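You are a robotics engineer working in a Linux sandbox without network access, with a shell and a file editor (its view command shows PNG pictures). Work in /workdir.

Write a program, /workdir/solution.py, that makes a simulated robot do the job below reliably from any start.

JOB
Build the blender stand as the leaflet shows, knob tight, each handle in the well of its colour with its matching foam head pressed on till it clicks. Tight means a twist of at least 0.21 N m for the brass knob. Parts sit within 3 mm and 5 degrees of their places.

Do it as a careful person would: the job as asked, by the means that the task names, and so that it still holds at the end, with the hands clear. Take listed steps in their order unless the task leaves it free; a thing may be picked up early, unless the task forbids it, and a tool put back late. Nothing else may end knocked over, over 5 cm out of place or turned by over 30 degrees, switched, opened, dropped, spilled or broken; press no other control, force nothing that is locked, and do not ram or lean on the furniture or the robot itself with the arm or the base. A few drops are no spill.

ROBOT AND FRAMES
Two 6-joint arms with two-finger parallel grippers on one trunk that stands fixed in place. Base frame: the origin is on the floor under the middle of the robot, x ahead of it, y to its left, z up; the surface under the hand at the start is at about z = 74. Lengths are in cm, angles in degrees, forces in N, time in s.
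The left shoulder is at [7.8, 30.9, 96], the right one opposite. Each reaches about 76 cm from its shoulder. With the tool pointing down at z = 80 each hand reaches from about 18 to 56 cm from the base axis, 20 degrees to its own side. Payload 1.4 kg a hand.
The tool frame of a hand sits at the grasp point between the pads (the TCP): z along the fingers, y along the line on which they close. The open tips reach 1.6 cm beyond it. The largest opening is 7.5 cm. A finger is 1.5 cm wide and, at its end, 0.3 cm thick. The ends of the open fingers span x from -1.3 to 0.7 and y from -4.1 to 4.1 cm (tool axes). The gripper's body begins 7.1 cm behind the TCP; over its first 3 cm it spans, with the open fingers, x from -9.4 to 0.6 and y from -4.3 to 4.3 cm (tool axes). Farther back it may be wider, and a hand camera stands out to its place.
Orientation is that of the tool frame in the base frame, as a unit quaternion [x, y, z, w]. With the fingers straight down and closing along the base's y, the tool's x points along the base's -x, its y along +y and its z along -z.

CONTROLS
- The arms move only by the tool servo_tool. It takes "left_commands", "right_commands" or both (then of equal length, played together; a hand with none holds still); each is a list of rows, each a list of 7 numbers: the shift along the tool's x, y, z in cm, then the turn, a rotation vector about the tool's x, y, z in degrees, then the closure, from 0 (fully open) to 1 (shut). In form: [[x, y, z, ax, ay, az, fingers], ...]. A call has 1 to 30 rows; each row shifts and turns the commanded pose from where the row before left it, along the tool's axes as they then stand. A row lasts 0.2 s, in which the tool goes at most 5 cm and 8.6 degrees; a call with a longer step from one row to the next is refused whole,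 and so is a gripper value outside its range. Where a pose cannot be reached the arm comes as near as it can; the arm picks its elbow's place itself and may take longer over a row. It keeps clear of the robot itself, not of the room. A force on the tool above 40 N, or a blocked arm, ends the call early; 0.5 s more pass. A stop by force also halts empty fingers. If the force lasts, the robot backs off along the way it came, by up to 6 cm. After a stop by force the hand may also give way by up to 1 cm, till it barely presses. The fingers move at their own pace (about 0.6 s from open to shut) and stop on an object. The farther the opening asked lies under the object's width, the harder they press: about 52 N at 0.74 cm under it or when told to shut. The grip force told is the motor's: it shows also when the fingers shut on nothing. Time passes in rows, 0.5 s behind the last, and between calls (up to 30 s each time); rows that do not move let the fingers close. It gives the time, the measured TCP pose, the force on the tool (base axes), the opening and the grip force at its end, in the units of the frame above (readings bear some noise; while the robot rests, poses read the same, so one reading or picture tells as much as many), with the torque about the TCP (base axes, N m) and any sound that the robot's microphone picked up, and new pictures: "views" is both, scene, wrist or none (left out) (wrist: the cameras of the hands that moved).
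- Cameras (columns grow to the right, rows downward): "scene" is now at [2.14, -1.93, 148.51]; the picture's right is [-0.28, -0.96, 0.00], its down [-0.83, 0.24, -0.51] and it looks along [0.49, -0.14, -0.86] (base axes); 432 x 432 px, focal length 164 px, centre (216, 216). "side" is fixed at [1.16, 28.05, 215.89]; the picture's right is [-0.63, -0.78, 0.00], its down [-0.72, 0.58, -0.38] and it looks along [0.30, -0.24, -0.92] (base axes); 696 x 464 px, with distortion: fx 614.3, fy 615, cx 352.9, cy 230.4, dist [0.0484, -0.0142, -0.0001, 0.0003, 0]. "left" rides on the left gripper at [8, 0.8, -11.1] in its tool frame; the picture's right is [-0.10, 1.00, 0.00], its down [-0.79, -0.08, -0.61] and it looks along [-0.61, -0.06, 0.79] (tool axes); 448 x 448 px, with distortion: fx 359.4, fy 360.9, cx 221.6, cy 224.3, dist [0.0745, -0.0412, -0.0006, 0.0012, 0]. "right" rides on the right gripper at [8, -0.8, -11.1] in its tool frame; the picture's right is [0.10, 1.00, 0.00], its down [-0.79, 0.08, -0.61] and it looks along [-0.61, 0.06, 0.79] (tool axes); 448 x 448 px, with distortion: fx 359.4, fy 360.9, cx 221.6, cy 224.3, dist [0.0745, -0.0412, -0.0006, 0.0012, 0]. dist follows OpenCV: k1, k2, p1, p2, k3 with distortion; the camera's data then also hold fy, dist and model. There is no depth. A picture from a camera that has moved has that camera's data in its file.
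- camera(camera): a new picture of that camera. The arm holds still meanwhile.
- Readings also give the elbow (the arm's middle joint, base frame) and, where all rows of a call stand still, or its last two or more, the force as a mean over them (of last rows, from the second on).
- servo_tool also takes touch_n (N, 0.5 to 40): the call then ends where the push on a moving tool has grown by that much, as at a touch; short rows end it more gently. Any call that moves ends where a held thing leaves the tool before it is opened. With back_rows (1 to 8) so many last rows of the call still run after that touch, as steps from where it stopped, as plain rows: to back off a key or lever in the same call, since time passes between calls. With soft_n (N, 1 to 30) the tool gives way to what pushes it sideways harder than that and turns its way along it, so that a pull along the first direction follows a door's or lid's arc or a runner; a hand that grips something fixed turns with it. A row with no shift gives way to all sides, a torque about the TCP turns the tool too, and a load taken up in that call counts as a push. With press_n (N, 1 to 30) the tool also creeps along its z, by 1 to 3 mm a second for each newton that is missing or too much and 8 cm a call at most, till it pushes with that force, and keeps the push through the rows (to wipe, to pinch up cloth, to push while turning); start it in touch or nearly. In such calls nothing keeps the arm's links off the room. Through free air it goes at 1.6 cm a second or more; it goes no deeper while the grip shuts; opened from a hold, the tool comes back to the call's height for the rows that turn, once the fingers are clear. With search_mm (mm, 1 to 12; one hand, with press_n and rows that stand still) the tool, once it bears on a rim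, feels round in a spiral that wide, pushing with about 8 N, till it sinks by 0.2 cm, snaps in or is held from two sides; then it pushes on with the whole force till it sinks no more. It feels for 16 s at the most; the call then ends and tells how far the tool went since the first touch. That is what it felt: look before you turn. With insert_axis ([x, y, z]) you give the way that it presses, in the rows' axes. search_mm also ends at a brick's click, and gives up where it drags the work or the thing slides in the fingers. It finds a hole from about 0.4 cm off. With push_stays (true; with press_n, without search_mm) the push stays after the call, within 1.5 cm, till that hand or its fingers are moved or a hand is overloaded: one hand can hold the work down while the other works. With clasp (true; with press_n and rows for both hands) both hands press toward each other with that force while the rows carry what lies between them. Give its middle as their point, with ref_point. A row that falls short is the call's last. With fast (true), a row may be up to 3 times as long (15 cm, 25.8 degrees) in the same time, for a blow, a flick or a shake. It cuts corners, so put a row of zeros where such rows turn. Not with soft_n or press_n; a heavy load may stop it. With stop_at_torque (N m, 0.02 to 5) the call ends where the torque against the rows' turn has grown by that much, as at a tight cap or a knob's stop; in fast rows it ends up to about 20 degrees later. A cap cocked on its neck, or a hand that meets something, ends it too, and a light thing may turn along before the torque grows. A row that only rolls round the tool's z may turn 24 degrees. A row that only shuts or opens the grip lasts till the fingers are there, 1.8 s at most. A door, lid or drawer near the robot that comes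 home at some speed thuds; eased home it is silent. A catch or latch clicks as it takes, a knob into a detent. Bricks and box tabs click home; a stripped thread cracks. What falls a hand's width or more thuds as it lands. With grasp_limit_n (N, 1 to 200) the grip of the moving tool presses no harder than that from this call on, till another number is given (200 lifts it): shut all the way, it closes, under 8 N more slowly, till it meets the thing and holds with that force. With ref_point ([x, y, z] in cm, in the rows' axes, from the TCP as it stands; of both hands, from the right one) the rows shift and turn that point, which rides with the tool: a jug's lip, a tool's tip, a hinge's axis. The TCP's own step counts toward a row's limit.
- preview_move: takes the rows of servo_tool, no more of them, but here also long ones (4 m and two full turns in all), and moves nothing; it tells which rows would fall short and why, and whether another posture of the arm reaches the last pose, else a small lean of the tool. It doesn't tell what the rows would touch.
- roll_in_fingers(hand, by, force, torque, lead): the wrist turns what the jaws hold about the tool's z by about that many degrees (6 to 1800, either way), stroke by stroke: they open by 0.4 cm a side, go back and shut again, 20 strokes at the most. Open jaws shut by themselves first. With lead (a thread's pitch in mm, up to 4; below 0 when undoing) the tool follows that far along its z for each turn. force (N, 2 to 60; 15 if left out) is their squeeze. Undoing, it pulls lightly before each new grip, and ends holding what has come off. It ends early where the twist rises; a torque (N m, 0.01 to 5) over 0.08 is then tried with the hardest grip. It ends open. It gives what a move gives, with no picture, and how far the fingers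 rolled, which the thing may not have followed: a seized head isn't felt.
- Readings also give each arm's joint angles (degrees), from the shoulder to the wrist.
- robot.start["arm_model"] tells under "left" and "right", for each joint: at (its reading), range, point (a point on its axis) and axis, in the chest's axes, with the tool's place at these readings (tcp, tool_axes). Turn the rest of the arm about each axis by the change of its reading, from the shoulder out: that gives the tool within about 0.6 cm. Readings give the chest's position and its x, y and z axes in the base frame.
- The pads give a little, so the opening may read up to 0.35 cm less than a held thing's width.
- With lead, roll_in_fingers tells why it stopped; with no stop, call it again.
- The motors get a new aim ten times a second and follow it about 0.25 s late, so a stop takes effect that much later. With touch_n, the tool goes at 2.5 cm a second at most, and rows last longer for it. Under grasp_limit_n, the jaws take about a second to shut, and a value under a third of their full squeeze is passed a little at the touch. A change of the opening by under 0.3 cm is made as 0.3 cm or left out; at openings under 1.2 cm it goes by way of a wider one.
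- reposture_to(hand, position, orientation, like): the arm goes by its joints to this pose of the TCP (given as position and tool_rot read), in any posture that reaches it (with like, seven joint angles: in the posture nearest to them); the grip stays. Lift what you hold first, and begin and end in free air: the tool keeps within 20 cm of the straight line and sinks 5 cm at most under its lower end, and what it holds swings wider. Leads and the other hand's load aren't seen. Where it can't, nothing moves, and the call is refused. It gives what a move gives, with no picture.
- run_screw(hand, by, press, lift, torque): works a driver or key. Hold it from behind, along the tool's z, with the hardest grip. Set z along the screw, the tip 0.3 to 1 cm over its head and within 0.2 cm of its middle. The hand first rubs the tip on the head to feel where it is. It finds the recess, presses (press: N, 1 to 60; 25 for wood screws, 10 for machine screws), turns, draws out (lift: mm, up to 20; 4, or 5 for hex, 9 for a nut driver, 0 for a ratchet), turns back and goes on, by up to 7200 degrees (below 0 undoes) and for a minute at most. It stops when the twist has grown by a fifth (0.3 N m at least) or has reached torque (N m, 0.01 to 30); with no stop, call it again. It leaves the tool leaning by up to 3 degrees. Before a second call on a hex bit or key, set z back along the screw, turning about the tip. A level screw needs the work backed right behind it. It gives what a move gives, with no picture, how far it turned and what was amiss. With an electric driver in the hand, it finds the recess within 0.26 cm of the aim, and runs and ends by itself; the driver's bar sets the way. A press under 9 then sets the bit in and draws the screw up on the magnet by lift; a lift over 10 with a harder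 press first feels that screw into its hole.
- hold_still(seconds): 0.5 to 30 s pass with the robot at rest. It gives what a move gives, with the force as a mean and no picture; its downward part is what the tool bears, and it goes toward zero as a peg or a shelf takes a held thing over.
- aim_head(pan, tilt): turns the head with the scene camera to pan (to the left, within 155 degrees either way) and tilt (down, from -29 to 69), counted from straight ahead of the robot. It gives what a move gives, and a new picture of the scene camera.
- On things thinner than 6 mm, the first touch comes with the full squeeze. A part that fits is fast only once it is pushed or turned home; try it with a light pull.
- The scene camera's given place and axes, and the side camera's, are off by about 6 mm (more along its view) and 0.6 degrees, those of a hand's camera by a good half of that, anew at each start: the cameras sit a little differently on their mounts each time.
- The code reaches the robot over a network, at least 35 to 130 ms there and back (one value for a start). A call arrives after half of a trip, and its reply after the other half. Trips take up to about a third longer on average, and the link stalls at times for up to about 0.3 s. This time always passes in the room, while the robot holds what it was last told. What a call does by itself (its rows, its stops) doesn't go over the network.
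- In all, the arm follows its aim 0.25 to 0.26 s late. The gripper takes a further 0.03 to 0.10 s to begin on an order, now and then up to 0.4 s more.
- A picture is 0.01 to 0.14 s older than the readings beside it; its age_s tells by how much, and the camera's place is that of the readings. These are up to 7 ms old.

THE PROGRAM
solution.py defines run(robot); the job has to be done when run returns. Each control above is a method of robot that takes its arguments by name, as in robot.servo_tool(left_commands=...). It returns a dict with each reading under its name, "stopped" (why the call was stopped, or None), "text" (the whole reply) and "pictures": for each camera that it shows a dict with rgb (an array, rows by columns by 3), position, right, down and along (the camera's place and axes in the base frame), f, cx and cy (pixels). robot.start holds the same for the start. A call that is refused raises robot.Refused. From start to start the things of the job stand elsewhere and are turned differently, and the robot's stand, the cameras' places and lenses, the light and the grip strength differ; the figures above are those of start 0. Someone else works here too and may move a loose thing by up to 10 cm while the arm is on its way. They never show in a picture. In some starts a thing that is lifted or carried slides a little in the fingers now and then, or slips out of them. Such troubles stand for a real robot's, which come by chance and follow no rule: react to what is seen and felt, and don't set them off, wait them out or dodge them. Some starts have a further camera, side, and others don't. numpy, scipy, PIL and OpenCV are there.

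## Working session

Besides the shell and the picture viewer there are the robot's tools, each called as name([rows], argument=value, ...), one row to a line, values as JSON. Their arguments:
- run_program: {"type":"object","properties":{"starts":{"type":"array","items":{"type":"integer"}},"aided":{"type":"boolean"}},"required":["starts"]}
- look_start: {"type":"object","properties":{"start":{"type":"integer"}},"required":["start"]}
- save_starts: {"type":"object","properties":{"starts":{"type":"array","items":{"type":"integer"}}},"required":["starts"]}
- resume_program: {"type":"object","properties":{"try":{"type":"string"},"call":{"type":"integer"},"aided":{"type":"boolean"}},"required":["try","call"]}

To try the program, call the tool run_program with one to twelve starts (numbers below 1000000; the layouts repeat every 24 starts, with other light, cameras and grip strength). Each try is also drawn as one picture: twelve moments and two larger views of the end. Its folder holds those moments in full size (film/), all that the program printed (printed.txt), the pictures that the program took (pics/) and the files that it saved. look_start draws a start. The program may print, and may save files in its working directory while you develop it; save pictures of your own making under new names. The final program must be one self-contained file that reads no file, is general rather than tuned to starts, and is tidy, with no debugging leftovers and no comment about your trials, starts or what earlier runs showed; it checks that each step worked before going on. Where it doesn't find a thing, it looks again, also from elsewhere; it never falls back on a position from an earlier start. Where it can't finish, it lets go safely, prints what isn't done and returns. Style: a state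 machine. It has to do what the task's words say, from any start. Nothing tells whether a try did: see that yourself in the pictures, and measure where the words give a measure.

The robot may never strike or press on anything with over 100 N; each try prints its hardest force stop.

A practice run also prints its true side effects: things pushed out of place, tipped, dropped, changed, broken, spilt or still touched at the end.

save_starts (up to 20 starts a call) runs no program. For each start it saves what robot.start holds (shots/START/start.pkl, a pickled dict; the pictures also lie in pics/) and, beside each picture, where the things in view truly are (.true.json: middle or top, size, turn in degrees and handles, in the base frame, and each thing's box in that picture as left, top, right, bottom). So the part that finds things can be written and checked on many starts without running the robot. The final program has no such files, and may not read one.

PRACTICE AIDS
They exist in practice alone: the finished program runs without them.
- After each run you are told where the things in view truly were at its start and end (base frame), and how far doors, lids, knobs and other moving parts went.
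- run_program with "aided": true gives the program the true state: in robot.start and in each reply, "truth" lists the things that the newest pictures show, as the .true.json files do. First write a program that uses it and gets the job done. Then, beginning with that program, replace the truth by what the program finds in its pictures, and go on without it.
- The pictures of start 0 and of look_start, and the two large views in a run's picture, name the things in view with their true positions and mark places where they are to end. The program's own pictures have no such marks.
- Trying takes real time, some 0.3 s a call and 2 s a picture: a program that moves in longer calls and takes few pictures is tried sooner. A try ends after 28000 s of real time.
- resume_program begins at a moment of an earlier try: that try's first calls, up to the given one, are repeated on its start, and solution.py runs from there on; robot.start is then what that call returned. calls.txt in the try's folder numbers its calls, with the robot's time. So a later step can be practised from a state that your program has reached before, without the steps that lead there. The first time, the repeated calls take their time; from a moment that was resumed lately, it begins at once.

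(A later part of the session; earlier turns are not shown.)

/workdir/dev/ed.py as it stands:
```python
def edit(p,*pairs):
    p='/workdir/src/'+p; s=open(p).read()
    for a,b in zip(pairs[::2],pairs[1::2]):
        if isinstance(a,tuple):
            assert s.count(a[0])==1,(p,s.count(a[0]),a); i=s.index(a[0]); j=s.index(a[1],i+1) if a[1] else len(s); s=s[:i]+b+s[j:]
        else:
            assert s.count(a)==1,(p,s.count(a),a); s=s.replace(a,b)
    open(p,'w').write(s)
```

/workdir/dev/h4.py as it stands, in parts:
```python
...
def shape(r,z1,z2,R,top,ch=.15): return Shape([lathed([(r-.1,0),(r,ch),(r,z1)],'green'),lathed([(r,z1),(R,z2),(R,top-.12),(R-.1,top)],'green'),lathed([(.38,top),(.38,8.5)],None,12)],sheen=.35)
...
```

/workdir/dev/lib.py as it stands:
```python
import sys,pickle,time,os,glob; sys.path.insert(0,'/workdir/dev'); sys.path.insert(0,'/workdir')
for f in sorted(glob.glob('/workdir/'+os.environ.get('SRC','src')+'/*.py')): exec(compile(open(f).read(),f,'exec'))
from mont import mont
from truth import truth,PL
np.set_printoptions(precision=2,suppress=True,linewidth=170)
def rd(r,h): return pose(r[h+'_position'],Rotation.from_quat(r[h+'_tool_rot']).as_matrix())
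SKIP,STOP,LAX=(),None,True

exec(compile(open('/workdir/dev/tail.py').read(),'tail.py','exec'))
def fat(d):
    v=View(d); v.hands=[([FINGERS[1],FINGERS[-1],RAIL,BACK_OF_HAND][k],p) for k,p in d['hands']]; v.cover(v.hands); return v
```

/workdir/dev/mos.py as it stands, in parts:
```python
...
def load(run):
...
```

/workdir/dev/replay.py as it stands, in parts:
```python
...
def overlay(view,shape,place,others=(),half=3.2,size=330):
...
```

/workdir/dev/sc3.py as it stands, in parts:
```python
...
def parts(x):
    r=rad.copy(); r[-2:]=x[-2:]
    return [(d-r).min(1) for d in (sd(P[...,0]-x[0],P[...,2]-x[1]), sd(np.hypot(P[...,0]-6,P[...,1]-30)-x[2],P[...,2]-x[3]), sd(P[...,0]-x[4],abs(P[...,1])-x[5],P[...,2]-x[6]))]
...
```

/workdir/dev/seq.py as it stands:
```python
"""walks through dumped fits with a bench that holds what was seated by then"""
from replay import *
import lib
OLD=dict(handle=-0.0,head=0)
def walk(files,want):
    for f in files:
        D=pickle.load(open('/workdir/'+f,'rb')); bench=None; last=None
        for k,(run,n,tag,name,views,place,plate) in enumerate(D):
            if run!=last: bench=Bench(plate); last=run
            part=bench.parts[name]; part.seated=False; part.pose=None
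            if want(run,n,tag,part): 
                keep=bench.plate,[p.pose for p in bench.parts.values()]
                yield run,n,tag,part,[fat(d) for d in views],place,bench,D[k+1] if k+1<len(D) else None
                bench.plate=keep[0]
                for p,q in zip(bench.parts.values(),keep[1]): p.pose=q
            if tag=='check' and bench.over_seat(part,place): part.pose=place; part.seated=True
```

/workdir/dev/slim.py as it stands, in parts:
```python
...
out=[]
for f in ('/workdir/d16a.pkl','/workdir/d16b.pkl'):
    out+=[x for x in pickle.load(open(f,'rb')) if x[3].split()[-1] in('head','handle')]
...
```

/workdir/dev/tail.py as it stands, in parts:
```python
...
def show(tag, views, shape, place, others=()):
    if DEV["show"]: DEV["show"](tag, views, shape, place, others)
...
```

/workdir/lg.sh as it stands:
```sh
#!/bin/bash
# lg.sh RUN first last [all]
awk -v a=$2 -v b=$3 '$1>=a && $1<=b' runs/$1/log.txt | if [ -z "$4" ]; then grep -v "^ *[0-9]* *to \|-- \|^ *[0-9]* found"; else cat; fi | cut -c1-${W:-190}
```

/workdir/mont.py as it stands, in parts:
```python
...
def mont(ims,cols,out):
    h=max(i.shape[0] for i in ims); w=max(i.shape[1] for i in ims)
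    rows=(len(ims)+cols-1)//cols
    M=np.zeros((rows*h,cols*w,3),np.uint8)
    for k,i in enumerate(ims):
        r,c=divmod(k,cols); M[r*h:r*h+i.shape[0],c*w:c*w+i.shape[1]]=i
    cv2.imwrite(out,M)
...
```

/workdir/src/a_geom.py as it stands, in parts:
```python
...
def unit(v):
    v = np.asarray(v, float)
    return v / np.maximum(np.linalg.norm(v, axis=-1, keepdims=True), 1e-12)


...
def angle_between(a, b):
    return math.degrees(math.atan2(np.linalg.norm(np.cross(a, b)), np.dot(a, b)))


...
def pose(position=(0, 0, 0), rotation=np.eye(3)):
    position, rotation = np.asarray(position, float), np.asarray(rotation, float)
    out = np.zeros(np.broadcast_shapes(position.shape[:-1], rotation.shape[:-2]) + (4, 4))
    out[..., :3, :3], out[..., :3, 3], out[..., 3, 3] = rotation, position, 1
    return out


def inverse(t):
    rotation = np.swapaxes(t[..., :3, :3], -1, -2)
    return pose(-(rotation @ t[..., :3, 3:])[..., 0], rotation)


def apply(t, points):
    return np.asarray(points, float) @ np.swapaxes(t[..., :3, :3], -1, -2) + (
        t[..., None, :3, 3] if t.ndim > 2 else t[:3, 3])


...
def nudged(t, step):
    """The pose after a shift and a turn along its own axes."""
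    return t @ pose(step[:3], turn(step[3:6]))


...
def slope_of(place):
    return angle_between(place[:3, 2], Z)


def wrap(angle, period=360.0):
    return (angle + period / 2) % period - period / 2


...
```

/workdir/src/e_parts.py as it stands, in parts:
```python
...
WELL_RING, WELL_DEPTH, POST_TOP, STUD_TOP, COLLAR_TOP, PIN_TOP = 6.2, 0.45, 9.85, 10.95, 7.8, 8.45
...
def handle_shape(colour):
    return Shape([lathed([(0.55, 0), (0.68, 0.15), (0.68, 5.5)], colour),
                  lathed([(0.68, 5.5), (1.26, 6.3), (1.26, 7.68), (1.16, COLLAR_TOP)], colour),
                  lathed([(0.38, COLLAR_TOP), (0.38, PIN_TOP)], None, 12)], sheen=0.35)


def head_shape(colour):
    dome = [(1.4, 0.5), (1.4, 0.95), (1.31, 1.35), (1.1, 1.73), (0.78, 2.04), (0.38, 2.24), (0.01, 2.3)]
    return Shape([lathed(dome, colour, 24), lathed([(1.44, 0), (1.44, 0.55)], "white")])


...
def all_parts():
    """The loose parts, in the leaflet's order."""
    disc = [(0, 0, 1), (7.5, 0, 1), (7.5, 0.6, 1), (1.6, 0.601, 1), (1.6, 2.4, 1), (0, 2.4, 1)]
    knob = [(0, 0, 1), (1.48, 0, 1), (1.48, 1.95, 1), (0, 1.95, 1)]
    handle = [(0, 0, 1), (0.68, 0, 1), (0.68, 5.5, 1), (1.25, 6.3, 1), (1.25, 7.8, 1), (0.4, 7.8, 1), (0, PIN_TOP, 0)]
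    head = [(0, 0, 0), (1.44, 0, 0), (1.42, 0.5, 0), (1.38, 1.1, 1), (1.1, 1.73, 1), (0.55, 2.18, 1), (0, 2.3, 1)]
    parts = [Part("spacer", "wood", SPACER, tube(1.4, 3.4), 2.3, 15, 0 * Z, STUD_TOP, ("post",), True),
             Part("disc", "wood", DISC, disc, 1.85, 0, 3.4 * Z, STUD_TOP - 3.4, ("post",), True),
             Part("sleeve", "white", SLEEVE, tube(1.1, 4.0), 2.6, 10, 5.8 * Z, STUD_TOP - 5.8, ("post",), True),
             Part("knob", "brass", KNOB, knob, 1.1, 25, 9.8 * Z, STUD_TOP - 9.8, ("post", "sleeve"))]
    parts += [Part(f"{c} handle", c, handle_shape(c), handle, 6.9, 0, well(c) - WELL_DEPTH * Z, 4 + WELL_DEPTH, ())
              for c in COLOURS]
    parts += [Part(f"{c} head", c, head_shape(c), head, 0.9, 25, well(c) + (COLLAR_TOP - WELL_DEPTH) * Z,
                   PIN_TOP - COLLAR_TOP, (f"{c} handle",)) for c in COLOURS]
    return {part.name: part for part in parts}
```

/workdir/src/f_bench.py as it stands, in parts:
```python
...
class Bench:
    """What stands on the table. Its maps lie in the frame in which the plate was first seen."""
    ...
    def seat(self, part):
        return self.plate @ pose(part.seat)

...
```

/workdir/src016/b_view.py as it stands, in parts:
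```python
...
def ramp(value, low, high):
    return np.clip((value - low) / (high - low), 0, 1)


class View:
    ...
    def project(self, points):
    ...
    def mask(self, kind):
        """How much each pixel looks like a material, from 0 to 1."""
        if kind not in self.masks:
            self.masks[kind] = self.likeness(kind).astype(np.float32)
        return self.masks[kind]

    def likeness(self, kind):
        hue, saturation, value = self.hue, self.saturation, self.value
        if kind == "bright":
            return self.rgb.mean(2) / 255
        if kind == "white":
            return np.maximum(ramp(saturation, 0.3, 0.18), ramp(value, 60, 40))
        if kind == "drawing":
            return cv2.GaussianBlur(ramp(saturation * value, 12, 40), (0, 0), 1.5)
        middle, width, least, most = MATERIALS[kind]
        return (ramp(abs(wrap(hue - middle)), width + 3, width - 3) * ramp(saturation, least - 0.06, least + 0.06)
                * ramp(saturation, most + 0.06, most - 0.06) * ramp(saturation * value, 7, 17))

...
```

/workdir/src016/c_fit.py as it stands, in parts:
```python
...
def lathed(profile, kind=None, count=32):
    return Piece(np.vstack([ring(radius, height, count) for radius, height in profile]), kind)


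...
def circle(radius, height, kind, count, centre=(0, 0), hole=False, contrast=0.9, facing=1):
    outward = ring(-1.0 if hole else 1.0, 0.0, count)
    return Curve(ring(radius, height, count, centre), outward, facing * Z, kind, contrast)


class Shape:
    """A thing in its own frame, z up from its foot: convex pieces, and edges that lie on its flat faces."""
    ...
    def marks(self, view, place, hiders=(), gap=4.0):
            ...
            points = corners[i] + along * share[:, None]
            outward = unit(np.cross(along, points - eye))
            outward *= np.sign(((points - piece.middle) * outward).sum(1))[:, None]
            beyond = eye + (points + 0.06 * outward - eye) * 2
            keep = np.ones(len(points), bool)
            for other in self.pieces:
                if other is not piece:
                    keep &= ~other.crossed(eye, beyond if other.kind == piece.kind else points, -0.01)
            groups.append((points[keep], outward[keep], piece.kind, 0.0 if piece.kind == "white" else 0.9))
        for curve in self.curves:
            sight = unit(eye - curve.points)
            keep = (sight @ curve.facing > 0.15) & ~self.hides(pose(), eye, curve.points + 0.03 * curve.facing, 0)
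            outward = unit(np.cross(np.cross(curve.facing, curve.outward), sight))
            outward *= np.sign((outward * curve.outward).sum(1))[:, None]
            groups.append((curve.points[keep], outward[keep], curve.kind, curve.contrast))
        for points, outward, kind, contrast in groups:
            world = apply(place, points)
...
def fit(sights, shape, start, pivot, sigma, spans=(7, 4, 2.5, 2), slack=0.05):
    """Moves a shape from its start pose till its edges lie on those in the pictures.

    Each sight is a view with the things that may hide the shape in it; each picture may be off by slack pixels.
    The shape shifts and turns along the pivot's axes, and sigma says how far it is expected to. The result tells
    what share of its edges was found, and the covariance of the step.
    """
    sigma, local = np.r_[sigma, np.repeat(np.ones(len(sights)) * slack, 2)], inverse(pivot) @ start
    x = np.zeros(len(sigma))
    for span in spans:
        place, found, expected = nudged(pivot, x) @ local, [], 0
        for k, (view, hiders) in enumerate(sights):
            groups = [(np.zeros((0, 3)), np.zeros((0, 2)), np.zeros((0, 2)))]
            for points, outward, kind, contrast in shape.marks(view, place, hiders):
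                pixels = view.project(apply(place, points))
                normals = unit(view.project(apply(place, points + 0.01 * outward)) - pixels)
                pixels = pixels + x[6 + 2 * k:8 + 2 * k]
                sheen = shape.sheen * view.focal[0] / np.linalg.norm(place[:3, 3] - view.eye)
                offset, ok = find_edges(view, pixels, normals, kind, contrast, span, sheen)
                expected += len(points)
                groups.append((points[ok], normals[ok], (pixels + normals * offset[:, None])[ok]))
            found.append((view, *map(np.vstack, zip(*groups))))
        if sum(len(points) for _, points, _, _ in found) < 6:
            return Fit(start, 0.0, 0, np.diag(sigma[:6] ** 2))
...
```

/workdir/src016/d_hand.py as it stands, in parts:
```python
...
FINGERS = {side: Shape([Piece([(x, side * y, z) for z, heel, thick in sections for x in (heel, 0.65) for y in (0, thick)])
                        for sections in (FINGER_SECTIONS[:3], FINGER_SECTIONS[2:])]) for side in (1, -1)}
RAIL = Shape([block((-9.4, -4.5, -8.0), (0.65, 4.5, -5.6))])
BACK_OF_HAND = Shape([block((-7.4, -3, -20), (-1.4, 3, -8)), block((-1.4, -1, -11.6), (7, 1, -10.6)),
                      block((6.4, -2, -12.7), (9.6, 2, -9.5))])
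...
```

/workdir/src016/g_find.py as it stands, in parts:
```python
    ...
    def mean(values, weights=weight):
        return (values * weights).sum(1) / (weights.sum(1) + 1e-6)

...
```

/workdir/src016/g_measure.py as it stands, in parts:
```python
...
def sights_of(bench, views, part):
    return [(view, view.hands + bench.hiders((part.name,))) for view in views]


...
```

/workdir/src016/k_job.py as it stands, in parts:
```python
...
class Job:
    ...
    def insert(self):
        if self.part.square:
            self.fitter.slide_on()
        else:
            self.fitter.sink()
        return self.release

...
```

View /workdir/v/show.png

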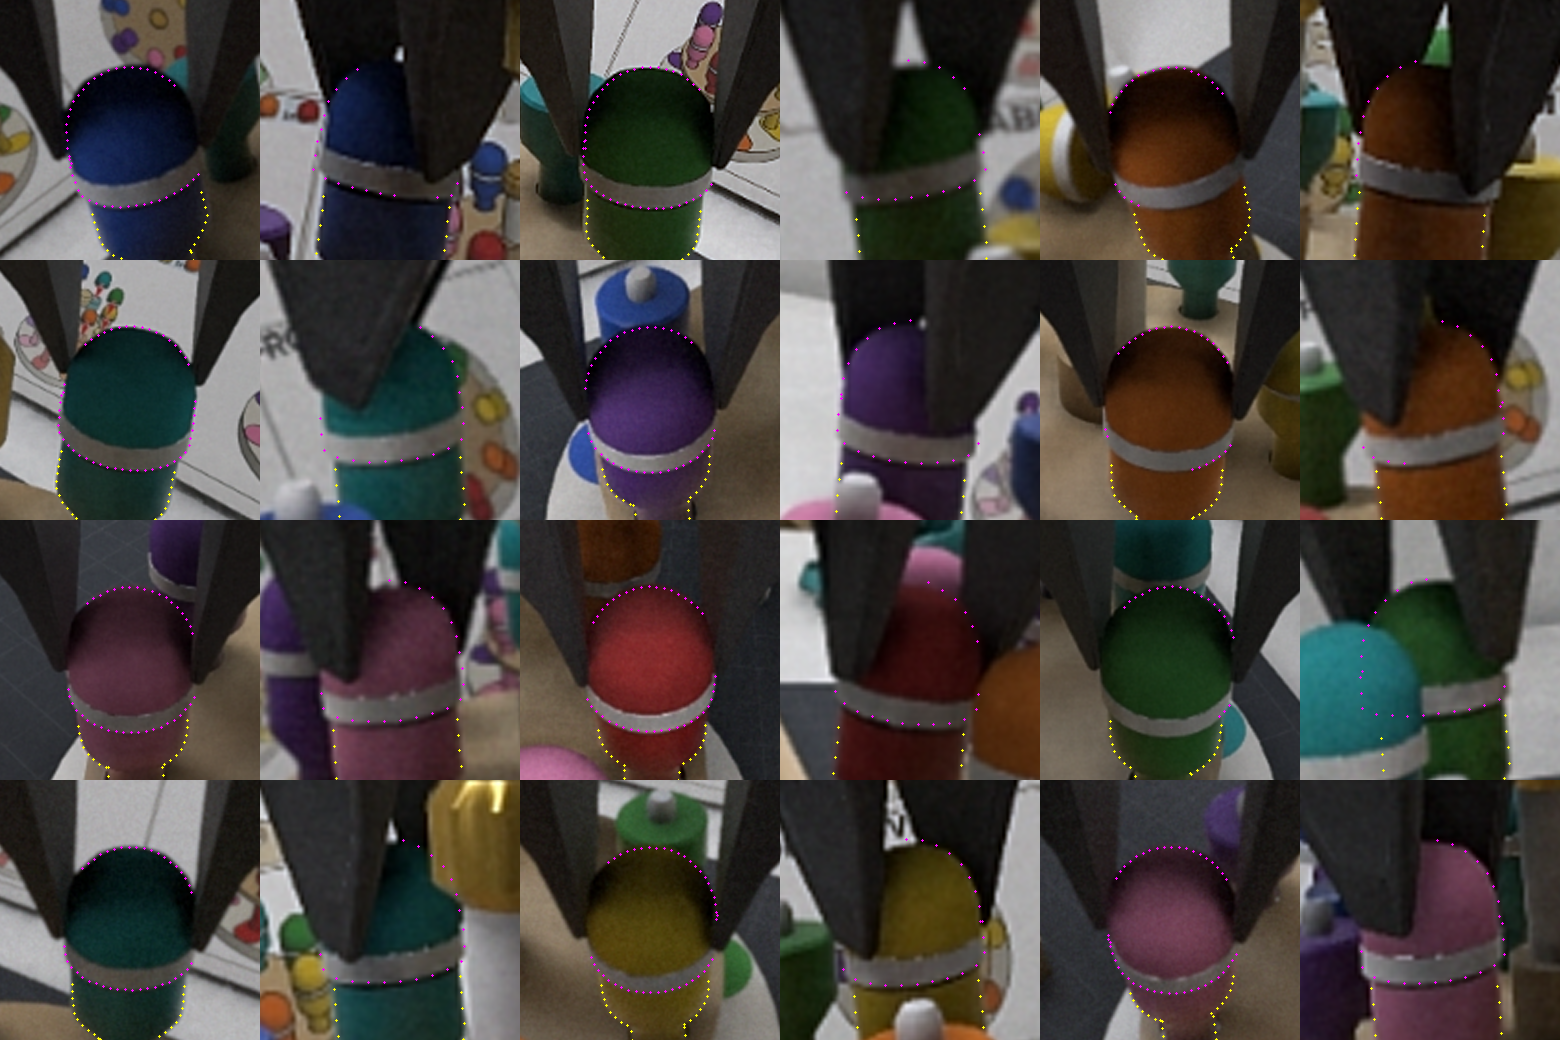

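```bash
cd /workdir/dev; cat > /tmp/e2.py <<'E'
import sys; sys.path.insert(0,'/workdir/dev')
from ed import edit
edit('e_parts.py',
'''lathed([(0.38, COLLAR_TOP), (0.38, PIN_TOP)], None, 12)], sheen=0.35)''',
'''lathed([(0.36, COLLAR_TOP), (0.36, PIN_TOP - 0.33), (0.27, PIN_TOP - 0.12), (0.08, PIN_TOP)], "white", 12)],
                 sheen=0.35)''',
'''lathed([(1.44, 0), (1.44, 0.55)], "white")])''','''lathed([(1.44, 0), (1.44, 0.55)], "white")],
                 [circle(1.43, 0.55, colour, 48)])''')
E
python /tmp/e2.py; cat > t19.py <<'E'
from seq import *
items=[]
for run,n,tag,part,views,place,bench,nx in walk(['d16a.pkl','d16b.pkl'],lambda r,n,t,p:t=='sight' and p.kind=='head'):
    h=bench.parts[part.mates[0]]
    if h.pose is None or not 0.9<place[2,3]-bench.seat(part)[2,3]<2.2 or np.linalg.norm(place[:2,3]-bench.seat(part)[:2,3])>.7: continue
    items.append((run,n,part.name,views,place,bench.plate,{k:p.pose for k,p in bench.parts.items() if p.pose is not None}))
pickle.dump([(r,n,name,[dict(rgb=v.rgb.astype(np.uint8),position=v.eye,right=v.pose[:3,0],down=v.pose[:3,1],along=v.pose[:3,2],f=v.focal[0],fy=v.focal[1],cx=v.centre[0],cy=v.centre[1],dist=v.dist,hands=[(k,p) for s,p in v.hands for k,t in enumerate([FINGERS[1],FINGERS[-1],RAIL,BACK_OF_HAND]) if s is t]) for v in vs],pl,plate,poses) for r,n,name,vs,pl,plate,poses in items],open('/workdir/dhov.pkl','wb')); print(len(items))
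E
python t19.py; cat > t18.py <<'E'
from replay import *
def trial(D,per_view,tilt=3,pics=False):
    out=[]; ims=[]
    for run,n,name,vs,place,plate,poses in D:
        b=Bench(plate); views=[fat(d) for d in vs]
        for k,p in poses.items(): b.parts[k].pose=p
        part=b.parts[name]; h=b.parts[part.mates[0]]; shape=part.shape
        held=(shape,place)
        S=[(v,hd+[held]) for v,hd in sights_of(b,views,h)]
        f=fit(S,h.shape,b.seat(h),b.seat(h),[0.05,0.05,0.1,1.5,1.5,0.01],(6,4,2.5,2),0.1); h.pose=f.pose
        top=f.pose@pose(COLLAR_TOP*Z)
        if per_view:
            for s in S:
                g=fit([s],h.shape,h.pose,top,[per_view]*3+[.01]*3,(3,2)); s[0].pose=h.pose@inverse(g.pose)@s[0].pose
        g=fit(sights_of(b,views,part),shape,place,place@pose(.9*Z),[.3,.3,.3,tilt,tilt,.01],(10,6,3,2),0.1)
        d=g.pose[:3,3]-top[:3,3]; a=unit((top[:3,3]-views[0].eye)*[1,1,0])
        out.append([d@a,np.cross(a,d)[2],d[2],angle_between(g.pose[:3,2],top[:3,2]),g.share,g.count,f.pose[2,3]-b.seat(h)[2,3],f.share])
        if pics:
            for v in views: ims.append(overlay(v,shape,g.pose,[(h.shape,h.pose)],half=3.0,size=390))
    out=np.array(out); print(per_view,tilt,'mean',out.mean(0),'sd',out.std(0))
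    if pics: mont(ims[:12],4,'/workdir/v/show.png')
if __name__=='__main__':
    D=pickle.load(open('/workdir/dsnap.pkl','rb'))[:20]
    for pv in (0,0.1):
        for t in (3,8): trial(D,pv,t)
    trial(pickle.load(open('/workdir/dhov.pkl','rb'))[::11],0,3,True)
E
python t18.py
```

```text
68
0 3 mean [ 0.02 -0.02  0.08  4.08  0.79 68.   -0.01  0.85] sd [ 0.11  0.05  0.07  1.94  0.1  14.63  0.07  0.08]
0 8 mean [ 0.02 -0.02  0.08  4.28  0.79 67.8  -0.01  0.85] sd [ 0.11  0.05  0.07  2.06  0.09 14.41  0.07  0.08]
0.1 3 mean [ 0.04 -0.02  0.08  4.61  0.8  67.4  -0.01  0.85] sd [ 0.12  0.05  0.1   2.22  0.08 14.39  0.07  0.08]
0.1 8 mean [ 0.04 -0.03  0.08  4.94  0.8  67.2  -0.01  0.85] sd [ 0.12  0.05  0.1   2.48  0.08 14.21  0.07  0.08]
0 3 mean [ 0.24 -0.1   1.59  5.61  0.68 60.86 -0.07  0.76] sd [ 0.25  0.18  0.22  3.2   0.16 20.9   0.07  0.18]
```

View /workdir/v/show.png

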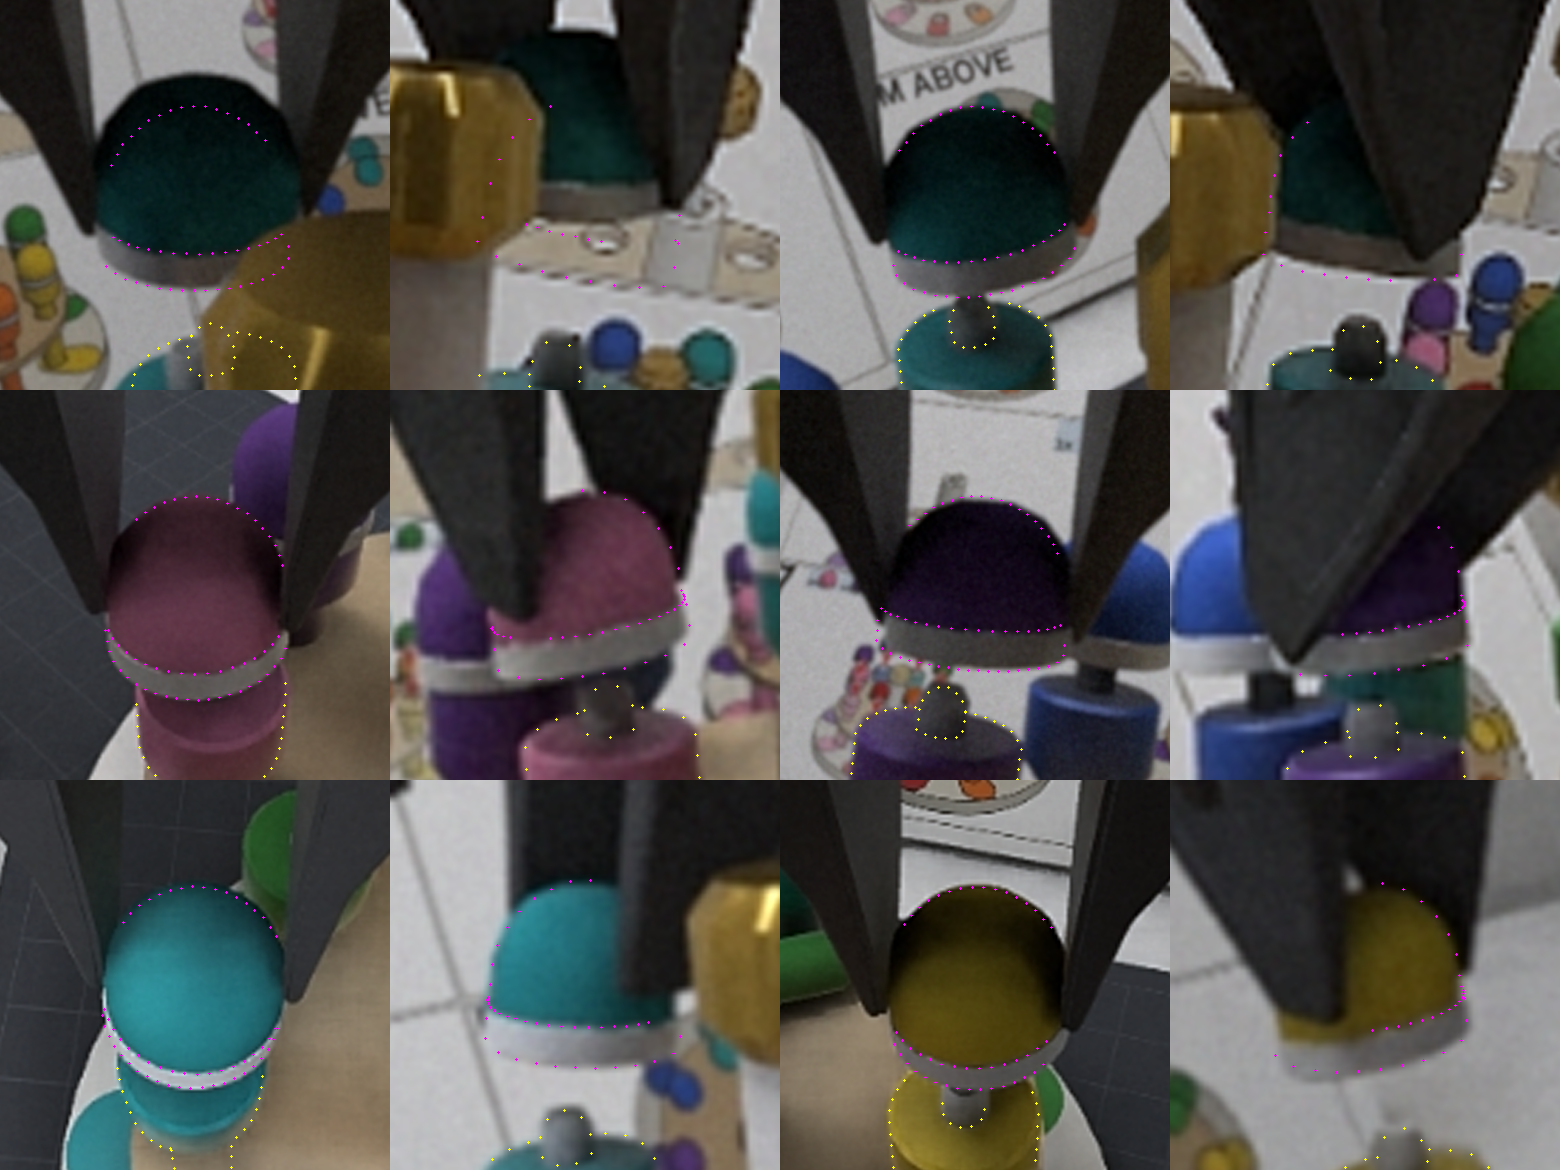

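```bash
cd /workdir/dev; grep -n "circle(1.43" ../src/e_parts.py; cat > t20.py <<'E'
from replay import *
D=pickle.load(open('/workdir/dhov.pkl','rb'))[int(sys.argv[1])::4]
rng=np.random.default_rng(0); N=rng.normal(size=(3,6))*[.2,.2,.2,3,3,0]
for sheen in (0,0.3,0.6):
    out=[]
    for run,n,name,vs,place,plate,poses in D:
        b=Bench(plate); views=[fat(d) for d in vs]
        for k,p in poses.items(): b.parts[k].pose=p
        b.parts['knob'].pose=b.seat(b.parts['knob'])
        part=b.parts[name]; shape=part.shape; shape.sheen=sheen
        S=sights_of(b,views,part)
        F=[fit(S,shape,nudged(place,e),place@pose(.9*Z),[.3,.3,.3,3,3,.01],(10,6,3,2),0.1) for e in N]
        P=np.array([f.pose[:3,3] for f in F]); A=np.array([f.pose[:3,2] for f in F])
        out.append([np.linalg.norm(P.std(0)),np.degrees(np.linalg.norm(A.std(0))),np.mean([f.share for f in F]),np.min([f.share for f in F]),np.mean([slope_of(f.pose) for f in F])])
    out=np.array(out); print(sheen,'mean',out.mean(0),'median',np.median(out,0),'worst',np.sort(out[:,0])[-4:])
E
python t20.py 0 & python t20.py 2; wait
```

```text
41:                 [circle(1.43, 0.55, colour, 48)])
0 mean [0.14 1.9  0.7  0.63 6.24] median [0.01 0.68 0.77 0.76 4.6 ] worst [0.42 0.44 0.49 0.54]
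0.3 mean [0.14 2.19 0.78 0.68 6.51] median [0.11 1.86 0.79 0.67 4.65] worst [0.3  0.31 0.34 0.53]
0.6 mean [0.15 2.73 0.76 0.61 6.95] median [0.16 1.94 0.74 0.58 5.31] worst [0.27 0.28 0.28 0.45]
0 mean [0.06 0.77 0.75 0.71 3.37] median [0.01 0.41 0.75 0.74 2.66] worst [0.03 0.06 0.32 0.41]
0.3 mean [0.05 0.92 0.81 0.76 3.5 ] median [0.02 0.52 0.82 0.81 2.75] worst [0.09 0.11 0.16 0.28]
0.6 mean [0.08 1.4  0.79 0.71 3.7 ] median [0.02 0.96 0.78 0.75 2.78] worst [0.15 0.16 0.21 0.25]
```

```bash
cd /workdir/dev; cat > t20.py <<'E'
from replay import *
D=pickle.load(open('/workdir/dhov.pkl','rb'))[int(sys.argv[1])::4]
rng=np.random.default_rng(0); N=rng.normal(size=(4,6))*[.2,.2,.2,3,3,0]
for s1,s2,sp in ((0,0,(10,6,3)),(0,0.3,(10,6,3)),(0.3,0.3,(10,6,3)),(0,0.3,(14,10,6,3))):
    out=[]
    for run,n,name,vs,place,plate,poses in D:
        b=Bench(plate); views=[fat(d) for d in vs]
        for k,p in poses.items(): b.parts[k].pose=p
        b.parts['knob'].pose=b.seat(b.parts['knob'])
        part=b.parts[name]; shape=part.shape; shape.sheen=s2
        coarse=Shape([shape.pieces[0],lathed([(1.44,0),(1.44,.55)])],shape.curves,s1)
        S=sights_of(b,views,part)
        F=[fit(S,coarse,nudged(place,e),place@pose(.9*Z),[.3,.3,.3,3,3,.01],sp,0.1) for e in N]
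        F=[fit(S,shape,f.pose,place@pose(.9*Z),[.3,.3,.3,3,3,.01],(3,2),0.1) for f in F]
        P=np.array([f.pose[:3,3] for f in F]); A=np.array([f.pose[:3,2] for f in F])
        out.append([np.linalg.norm(P.std(0)),np.degrees(np.linalg.norm(A.std(0))),np.mean([f.share for f in F]),np.min([f.share for f in F]),np.mean([slope_of(f.pose) for f in F])])
    out=np.array(out); print(s1,s2,sp,'mean',out.mean(0),'median',np.median(out,0),'worst',np.sort(out[:,0])[-4:],[(D[i][0][-2:],D[i][1]) for i in np.argsort(out[:,0])[-3:]])
E
python t20.py 0 > /tmp/a & python t20.py 2; wait; cat /tmp/a
```

```text
0 0 (10, 6, 3) mean [0.04 0.71 0.76 0.74 3.37] median [0.01 0.23 0.74 0.73 2.9 ] worst [0.04 0.08 0.19 0.22] [('13', 1040), ('13', 913), ('13', 1346)]
0 0.3 (10, 6, 3) mean [0.04 0.92 0.83 0.82 3.59] median [0.01 0.32 0.86 0.84 3.29] worst [0.03 0.1  0.18 0.24] [('13', 1040), ('13', 913), ('13', 1346)]
0.3 0.3 (10, 6, 3) mean [0.05 1.08 0.82 0.78 3.77] median [0.01 0.3  0.82 0.81 3.48] worst [0.1  0.17 0.19 0.23] [('13', 913), ('t0', 1373), ('13', 1346)]
0 0.3 (14, 10, 6, 3) mean [0.03 0.82 0.84 0.82 3.7 ] median [0.01 0.24 0.86 0.83 2.78] worst [0.04 0.09 0.12 0.21] [('13', 1346), ('13', 1040), ('13', 913)]
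0 0 (10, 6, 3) mean [0.09 1.41 0.72 0.67 6.09] median [0.02 0.65 0.77 0.76 4.01] worst [0.09 0.29 0.39 0.52] [('t4', 857), ('t9', 1035), ('13', 999)]
0 0.3 (10, 6, 3) mean [0.08 1.39 0.81 0.76 6.35] median [0.02 0.66 0.83 0.8  4.19] worst [0.09 0.25 0.33 0.37] [('t4', 857), ('13', 999), ('t9', 1035)]
0.3 0.3 (10, 6, 3) mean [0.08 1.61 0.82 0.74 6.67] median [0.01 0.62 0.82 0.77 4.18] worst [0.13 0.16 0.2  0.5 ] [('13', 1238), ('t9', 1176), ('t4', 857)]
0 0.3 (14, 10, 6, 3) mean [0.07 1.   0.82 0.78 6.1 ] median [0.01 0.55 0.84 0.82 2.9 ] worst [0.06 0.08 0.4  0.44] [('13', 1238), ('t9', 1035), ('13', 999)]
```

```bash
cd /workdir/dev; cat > t21.py <<'E'
from replay import *
D=pickle.load(open('/workdir/dhov.pkl','rb')); want=[('13', 1346), ('13', 1040), ('13', 913),('t4', 857), ('t9', 1035), ('13', 999)]; ims=[]
rng=np.random.default_rng(0); N=rng.normal(size=(4,6))*[.2,.2,.2,3,3,0]
for run,n,name,vs,place,plate,poses in D:
    if (run[-2:],n) in want:
        b=Bench(plate); views=[fat(d) for d in vs]
        for k,p in poses.items(): b.parts[k].pose=p
        b.parts['knob'].pose=b.seat(b.parts['knob'])
        part=b.parts[name]; shape=part.shape; shape.sheen=.3
        coarse=Shape([shape.pieces[0],lathed([(1.44,0),(1.44,.55)])],shape.curves,0)
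        S=sights_of(b,views,part)
        F=[fit(S,coarse,nudged(place,e),place@pose(.9*Z),[.3,.3,.3,3,3,.01],(14,10,6,3),0.1) for e in N]
        F=[fit(S,shape,f.pose,place@pose(.9*Z),[.3,.3,.3,3,3,.01],(3,2),0.1) for f in F]
        print(run,n,[(round(f.share,2),f.count) for f in F]); f=max(F,key=lambda f:f.count)
        for v in views: ims.append(overlay(v,shape,f.pose,half=3.0,size=330))
mont(ims,4,'/workdir/v/show.png')
E
python t21.py
```

```text
016_start9 1035 [(0.55, 34), (0.5, 29), (0.58, 36), (0.46, 26)]
016_start4 857 [(0.95, 74), (0.94, 73), (0.95, 74), (0.94, 73)]
016_start13 913 [(0.77, 68), (0.77, 68), (0.9, 63), (0.9, 63)]
016_start13 999 [(0.75, 49), (0.73, 56), (0.76, 64), (0.62, 45)]
016_start13 1040 [(0.76, 69), (0.8, 75), (0.77, 72), (0.73, 66)]
016_start13 1346 [(0.69, 66), (0.67, 60), (0.68, 64), (0.65, 62)]
```

View /workdir/v/show.png

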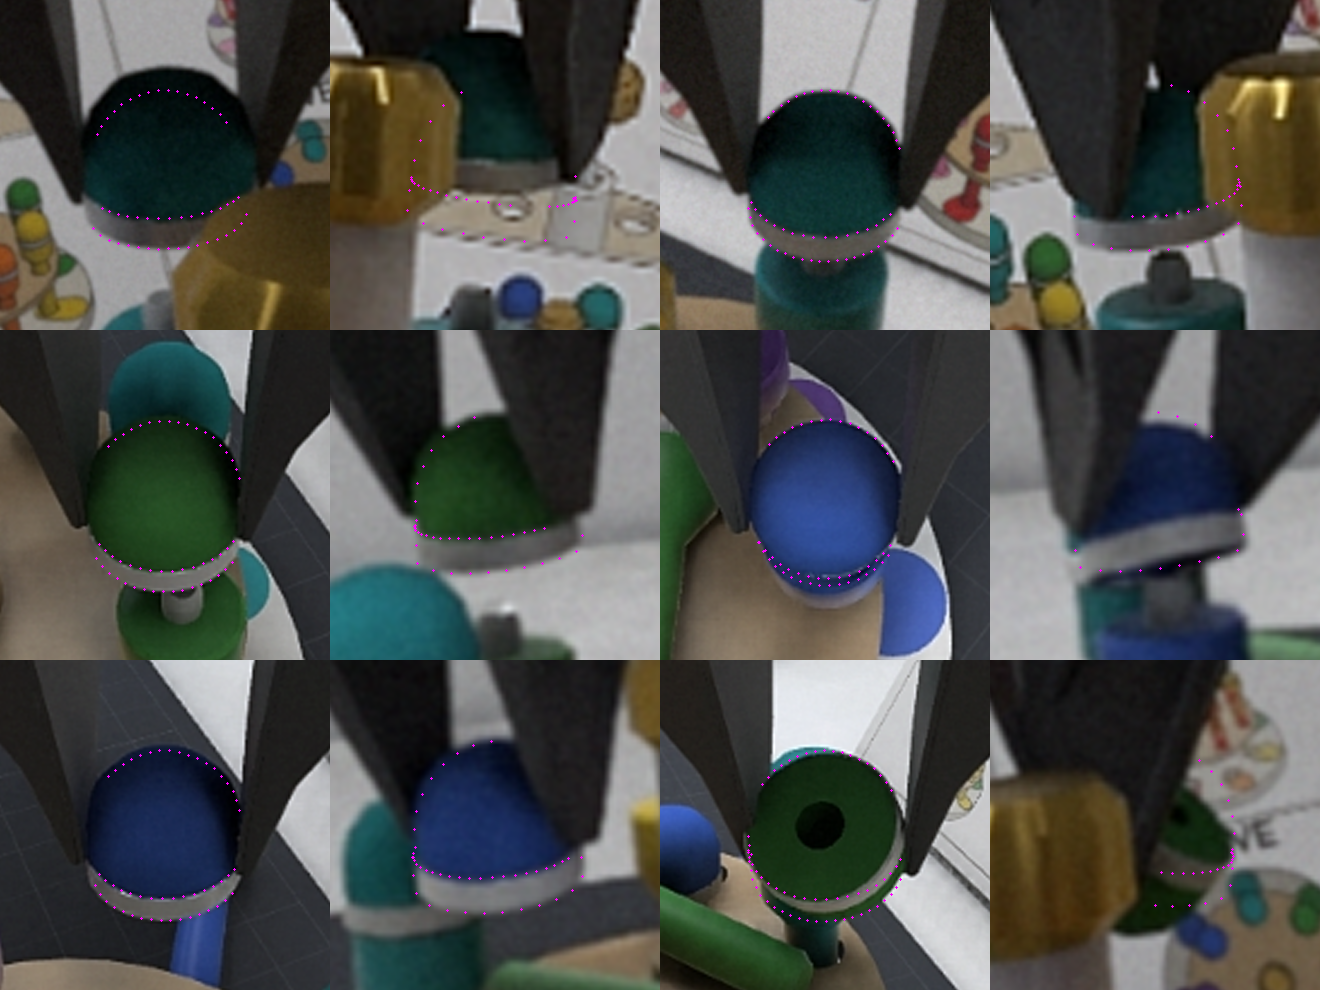

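```bash
cd /workdir; W=170 ./lg.sh 016_start9 1015 1045 | head -40; cd dev; cat > t22.py <<'E'
from replay import *
D=pickle.load(open('/workdir/d16a.pkl','rb')); ims=[]; P=all_parts()
for run,n,tag,name,views,place,plate in D:
    if run.endswith('start9') and 1015<=n<=1035:
        for d in views:
            v=fat(d); ims.append(overlay(v,P[name].shape,place,half=3,size=300)); cv2.putText(ims[-1],'%d %s'%(n,tag),(3,14),0,.5,(0,0,255),2)
        if n==1035:
            v=fat(views[0]); c=np.rint(v.project(apply(place,1.2*Z))).astype(int); 
            for dy in range(0,56,4): print(dy,v.rgb[c[1]+dy,c[0]],round(float(v.mask('teal')[c[1]+dy,c[0]]),2))
mont(ims,4,'/workdir/v/show.png')
E
python t22.py
```

```text
1019 inspect teal head [31.30 -18.87 74.83] slope 0.00 yaw 0.00 share 0.93 71 like 0.93 [0.00 0.00 0.00] [1.86 1.85 1.86]
1019 pick left cost 0.42 angles [-62.39 55.39 74.99 19.64 1.30 2.26] tilt 30.00
1023 hover [0.60 -0.56 0.07] share 0.49 24
1027 grasp: miss [0.05 -0.16 0.04 0.00 0.20 0.05] gap 2.69 of 2.79 force [-4.88 8.92 2.38] moved [-0.16 0.01 0.07 -0.07 -0.19 0.15]
1029   slid? [-0.64 1.57 0.71 15.77 6.49 -0.48] 0.35 17 was 0.62 23
1029   slid? [-0.13 0.37 0.16 9.11 5.44 0.04] 0.58 21 was 0.62 23
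1029 held [0.07 -0.07 0.02 4.23 4.04 0.28] share 0.62 23 gap 2.69
1029 put True [58.14 2.78 83.70] slope 0.00 angles [-29.63 53.25 59.89 32.05 -9.73 -10.26] tilt 35.98
1030 observer 33.45 [-31.39 -8.41 5.73]
1035   handle [-0.02 -0.21 0.08 -1.44 1.96 -69.74] 0.53 23
1035   slid? [-0.15 0.51 -0.04 12.48 4.07 0.43] 0.44 16 was 0.46 17
1035   slid? [-0.14 0.57 -0.08 14.42 4.77 0.35] 0.35 13 was 0.46 17
1035   sight: change [0.14 -0.01 0.03 7.09 -0.04 0.06] share 0.46 17 at [0.09 0.34 2.25 6.85 -0.17 0.16] [4.00 0.10]
1040   handle [-0.01 -0.22 0.05 -3.22 3.25 -69.73] 0.52 33
1040   slid? [1.00 -2.24 -0.25 -10.39 -4.53 0.14] 0.28 10 was 0.38 11
1040   slid? [0.88 -1.79 -0.13 -4.11 -1.97 0.30] 0.14 5 was 0.38 11
1040 PRINT Trouble: the teal head isn't in the hand as it should be.
1042   slid? [-0.92 2.31 0.02 19.66 8.42 -1.03] 0.42 13 was 0.36 12
1042   slid? [-0.24 0.66 -0.17 5.76 0.98 -0.48] 0.38 13 was 0.36 12
1042 PRINT Trouble: the teal head isn't in the hand as it should be.
1043 put False [36.32 -0.25 74.80] slope 0.00 angles [-44.39 30.97 130.69 -24.01 1.16 -0.23] tilt 42.36
0 [ 4. 23. 22.] 1.0
4 [ 5. 20. 21.] 0.9
8 [ 0. 12. 12.] 0.56
12 [ 0. 12. 12.] 0.48
16 [ 2. 13. 10.] 0.34
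20 [ 3. 12. 13.] 0.28
24 [ 3. 12. 12.] 0.25
28 [0. 7. 8.] 0.08
32 [152. 152. 154.] 0.0
36 [164. 165. 164.] 0.0
40 [163. 161. 164.] 0.0
44 [161. 160. 159.] 0.0
48 [165. 164. 166.] 0.0
52 [163. 161. 163.] 0.0
```

View /workdir/v/show.png

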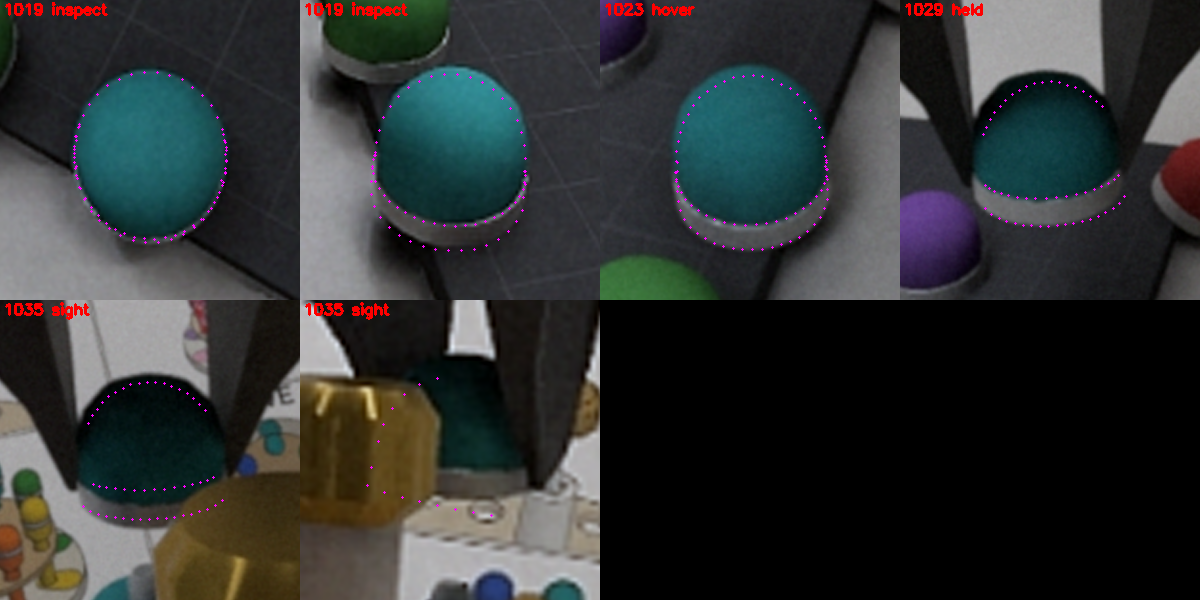

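```bash
cd /workdir/dev; cat > /tmp/e3.py <<'E'
import sys; sys.path.insert(0,'/workdir/dev')
from ed import edit
edit('b_view.py',
'''        if kind == "white":''','''        if kind in ("white", "trim"):''',
'''        return (ramp(abs(wrap(hue - middle)), width + 3, width - 3) * ramp(saturation, least - 0.06, least + 0.06)
                * ramp(saturation, most + 0.06, most - 0.06) * ramp(saturation * value, 7, 17))''',
'''        vivid = np.maximum(ramp(saturation * value, 7, 17), ramp(saturation, 0.6, 0.8) * ramp(value, 4, 9))
        return (ramp(abs(wrap(hue - middle)), width + 3, width - 3) * ramp(saturation, least - 0.06, least + 0.06)
                * ramp(saturation, most + 0.06, most - 0.06) * vivid)''')
edit('c_fit.py',
'''0.0 if piece.kind == "white" else 0.9))''','''0.0 if piece.kind in ("white", "trim") else 0.9))''',
'''    what share of its edges was found, and the covariance of the step.''',
'''    what share of its edges was found, and the covariance of the step. White trim counts only in narrow searches.''',
'''                pixels = view.project(apply(place, points))
                normals = unit(view.project(apply(place, points + 0.01 * outward)) - pixels)''',
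'''                if kind == "trim" and span > 3:
                    continue
                pixels = view.project(apply(place, points))
                normals = unit(view.project(apply(place, points + 0.01 * outward)) - pixels)''')
edit('e_parts.py',
'''(0.08, PIN_TOP)], "white", 12)]''','''(0.08, PIN_TOP)], "trim", 12)]''',
'''lathed([(1.44, 0), (1.44, 0.55)], "white")],
                 [circle(1.43, 0.55, colour, 48)])''','''lathed([(1.44, 0), (1.44, 0.55)], "trim")],
                 [circle(1.43, 0.55, colour, 48), circle(1.38, 0, colour, 32, facing=-1),
                  circle(0.42, 0, "bright", 16, hole=True, facing=-1)])''',
'''    head = [(0, 0, 0), (1.44, 0, 0), (1.42, 0.5, 0), (1.38, 1.1, 1),''','''    head = [(0, 0, 0), (0.45, 0, 0), (1.44, 0, 1), (1.42, 0.55, 0), (1.38, 1.1, 1),''')
E
python /tmp/e3.py; grep -n "def radius_at" -A2 ../src/e_parts.py; cat > t20.py <<'E'
from replay import *
D=pickle.load(open('/workdir/dhov.pkl','rb'))[int(sys.argv[1])::4]
rng=np.random.default_rng(0); N=rng.normal(size=(4,6))*[.2,.2,.2,3,3,0]
for sp in ((10,6,3,2),(14,9,5,3,2),(14,9,5,4,3,2)):
    out=[]
    for run,n,name,vs,place,plate,poses in D:
        b=Bench(plate); views=[fat(d) for d in vs]
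        for k,p in poses.items(): b.parts[k].pose=p
        b.parts['knob'].pose=b.seat(b.parts['knob'])
        part=b.parts[name]; shape=part.shape
        S=sights_of(b,views,part)
        F=[fit(S,shape,nudged(place,e),place@pose(.9*Z),[.3,.3,.3,3,3,.01],sp,0.1) for e in N]
        P=np.array([f.pose[:3,3] for f in F]); A=np.array([f.pose[:3,2] for f in F])
        out.append([np.linalg.norm(P.std(0)),np.degrees(np.linalg.norm(A.std(0))),np.mean([f.share for f in F]),np.min([f.share for f in F]),np.mean([slope_of(f.pose) for f in F])])
    out=np.array(out); print(sp,'mean',out.mean(0),'median',np.median(out,0),'worst',np.sort(out[:,0])[-4:],[(D[i][0][-2:],D[i][1],round(out[i,2],2)) for i in np.argsort(out[:,0])[-3:]])
E
python t20.py 0 > /tmp/a & python t20.py 2; wait; cat /tmp/a
```

```text
133:    def radius_at(self, height):
134-        return np.interp(height, self.profile[1:-1, 1], self.profile[1:-1, 0])
135-
(10, 6, 3, 2) mean [0.05 1.13 0.77 0.75 3.16] median [0.02 0.73 0.75 0.74 2.43] worst [0.1  0.16 0.19 0.22] [('t0', 1373, np.float64(0.72)), ('13', 913, np.float64(0.75)), ('13', 1346, np.float64(0.52))]
(14, 9, 5, 3, 2) mean [0.04 1.07 0.77 0.74 3.24] median [0.02 0.72 0.75 0.73 2.47] worst [0.09 0.1  0.11 0.19] [('13', 1346, np.float64(0.5)), ('t0', 1373, np.float64(0.74)), ('13', 913, np.float64(0.72))]
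(14, 9, 5, 4, 3, 2) mean [0.05 1.04 0.77 0.75 3.17] median [0.02 0.75 0.76 0.74 2.41] worst [0.09 0.15 0.16 0.23] [('13', 1346, np.float64(0.51)), ('t0', 1373, np.float64(0.74)), ('13', 913, np.float64(0.75))]
(10, 6, 3, 2) mean [0.07 1.26 0.72 0.66 5.52] median [0.03 0.95 0.75 0.69 2.59] worst [0.07 0.11 0.2  0.43] [('t9', 1035, np.float64(0.39)), ('t4', 857, np.float64(0.7)), ('13', 999, np.float64(0.45))]
(14, 9, 5, 3, 2) mean [0.06 1.09 0.73 0.7  5.56] median [0.02 0.88 0.77 0.76 2.61] worst [0.06 0.08 0.24 0.47] [('t4', 1089, np.float64(0.64)), ('t9', 1035, np.float64(0.42)), ('13', 999, np.float64(0.47))]
(14, 9, 5, 4, 3, 2) mean [0.05 1.23 0.73 0.69 5.67] median [0.02 0.87 0.77 0.77 3.69] worst [0.07 0.07 0.11 0.42] [('t4', 1089, np.float64(0.63)), ('t9', 1035, np.float64(0.42)), ('13', 999, np.float64(0.41))]
```

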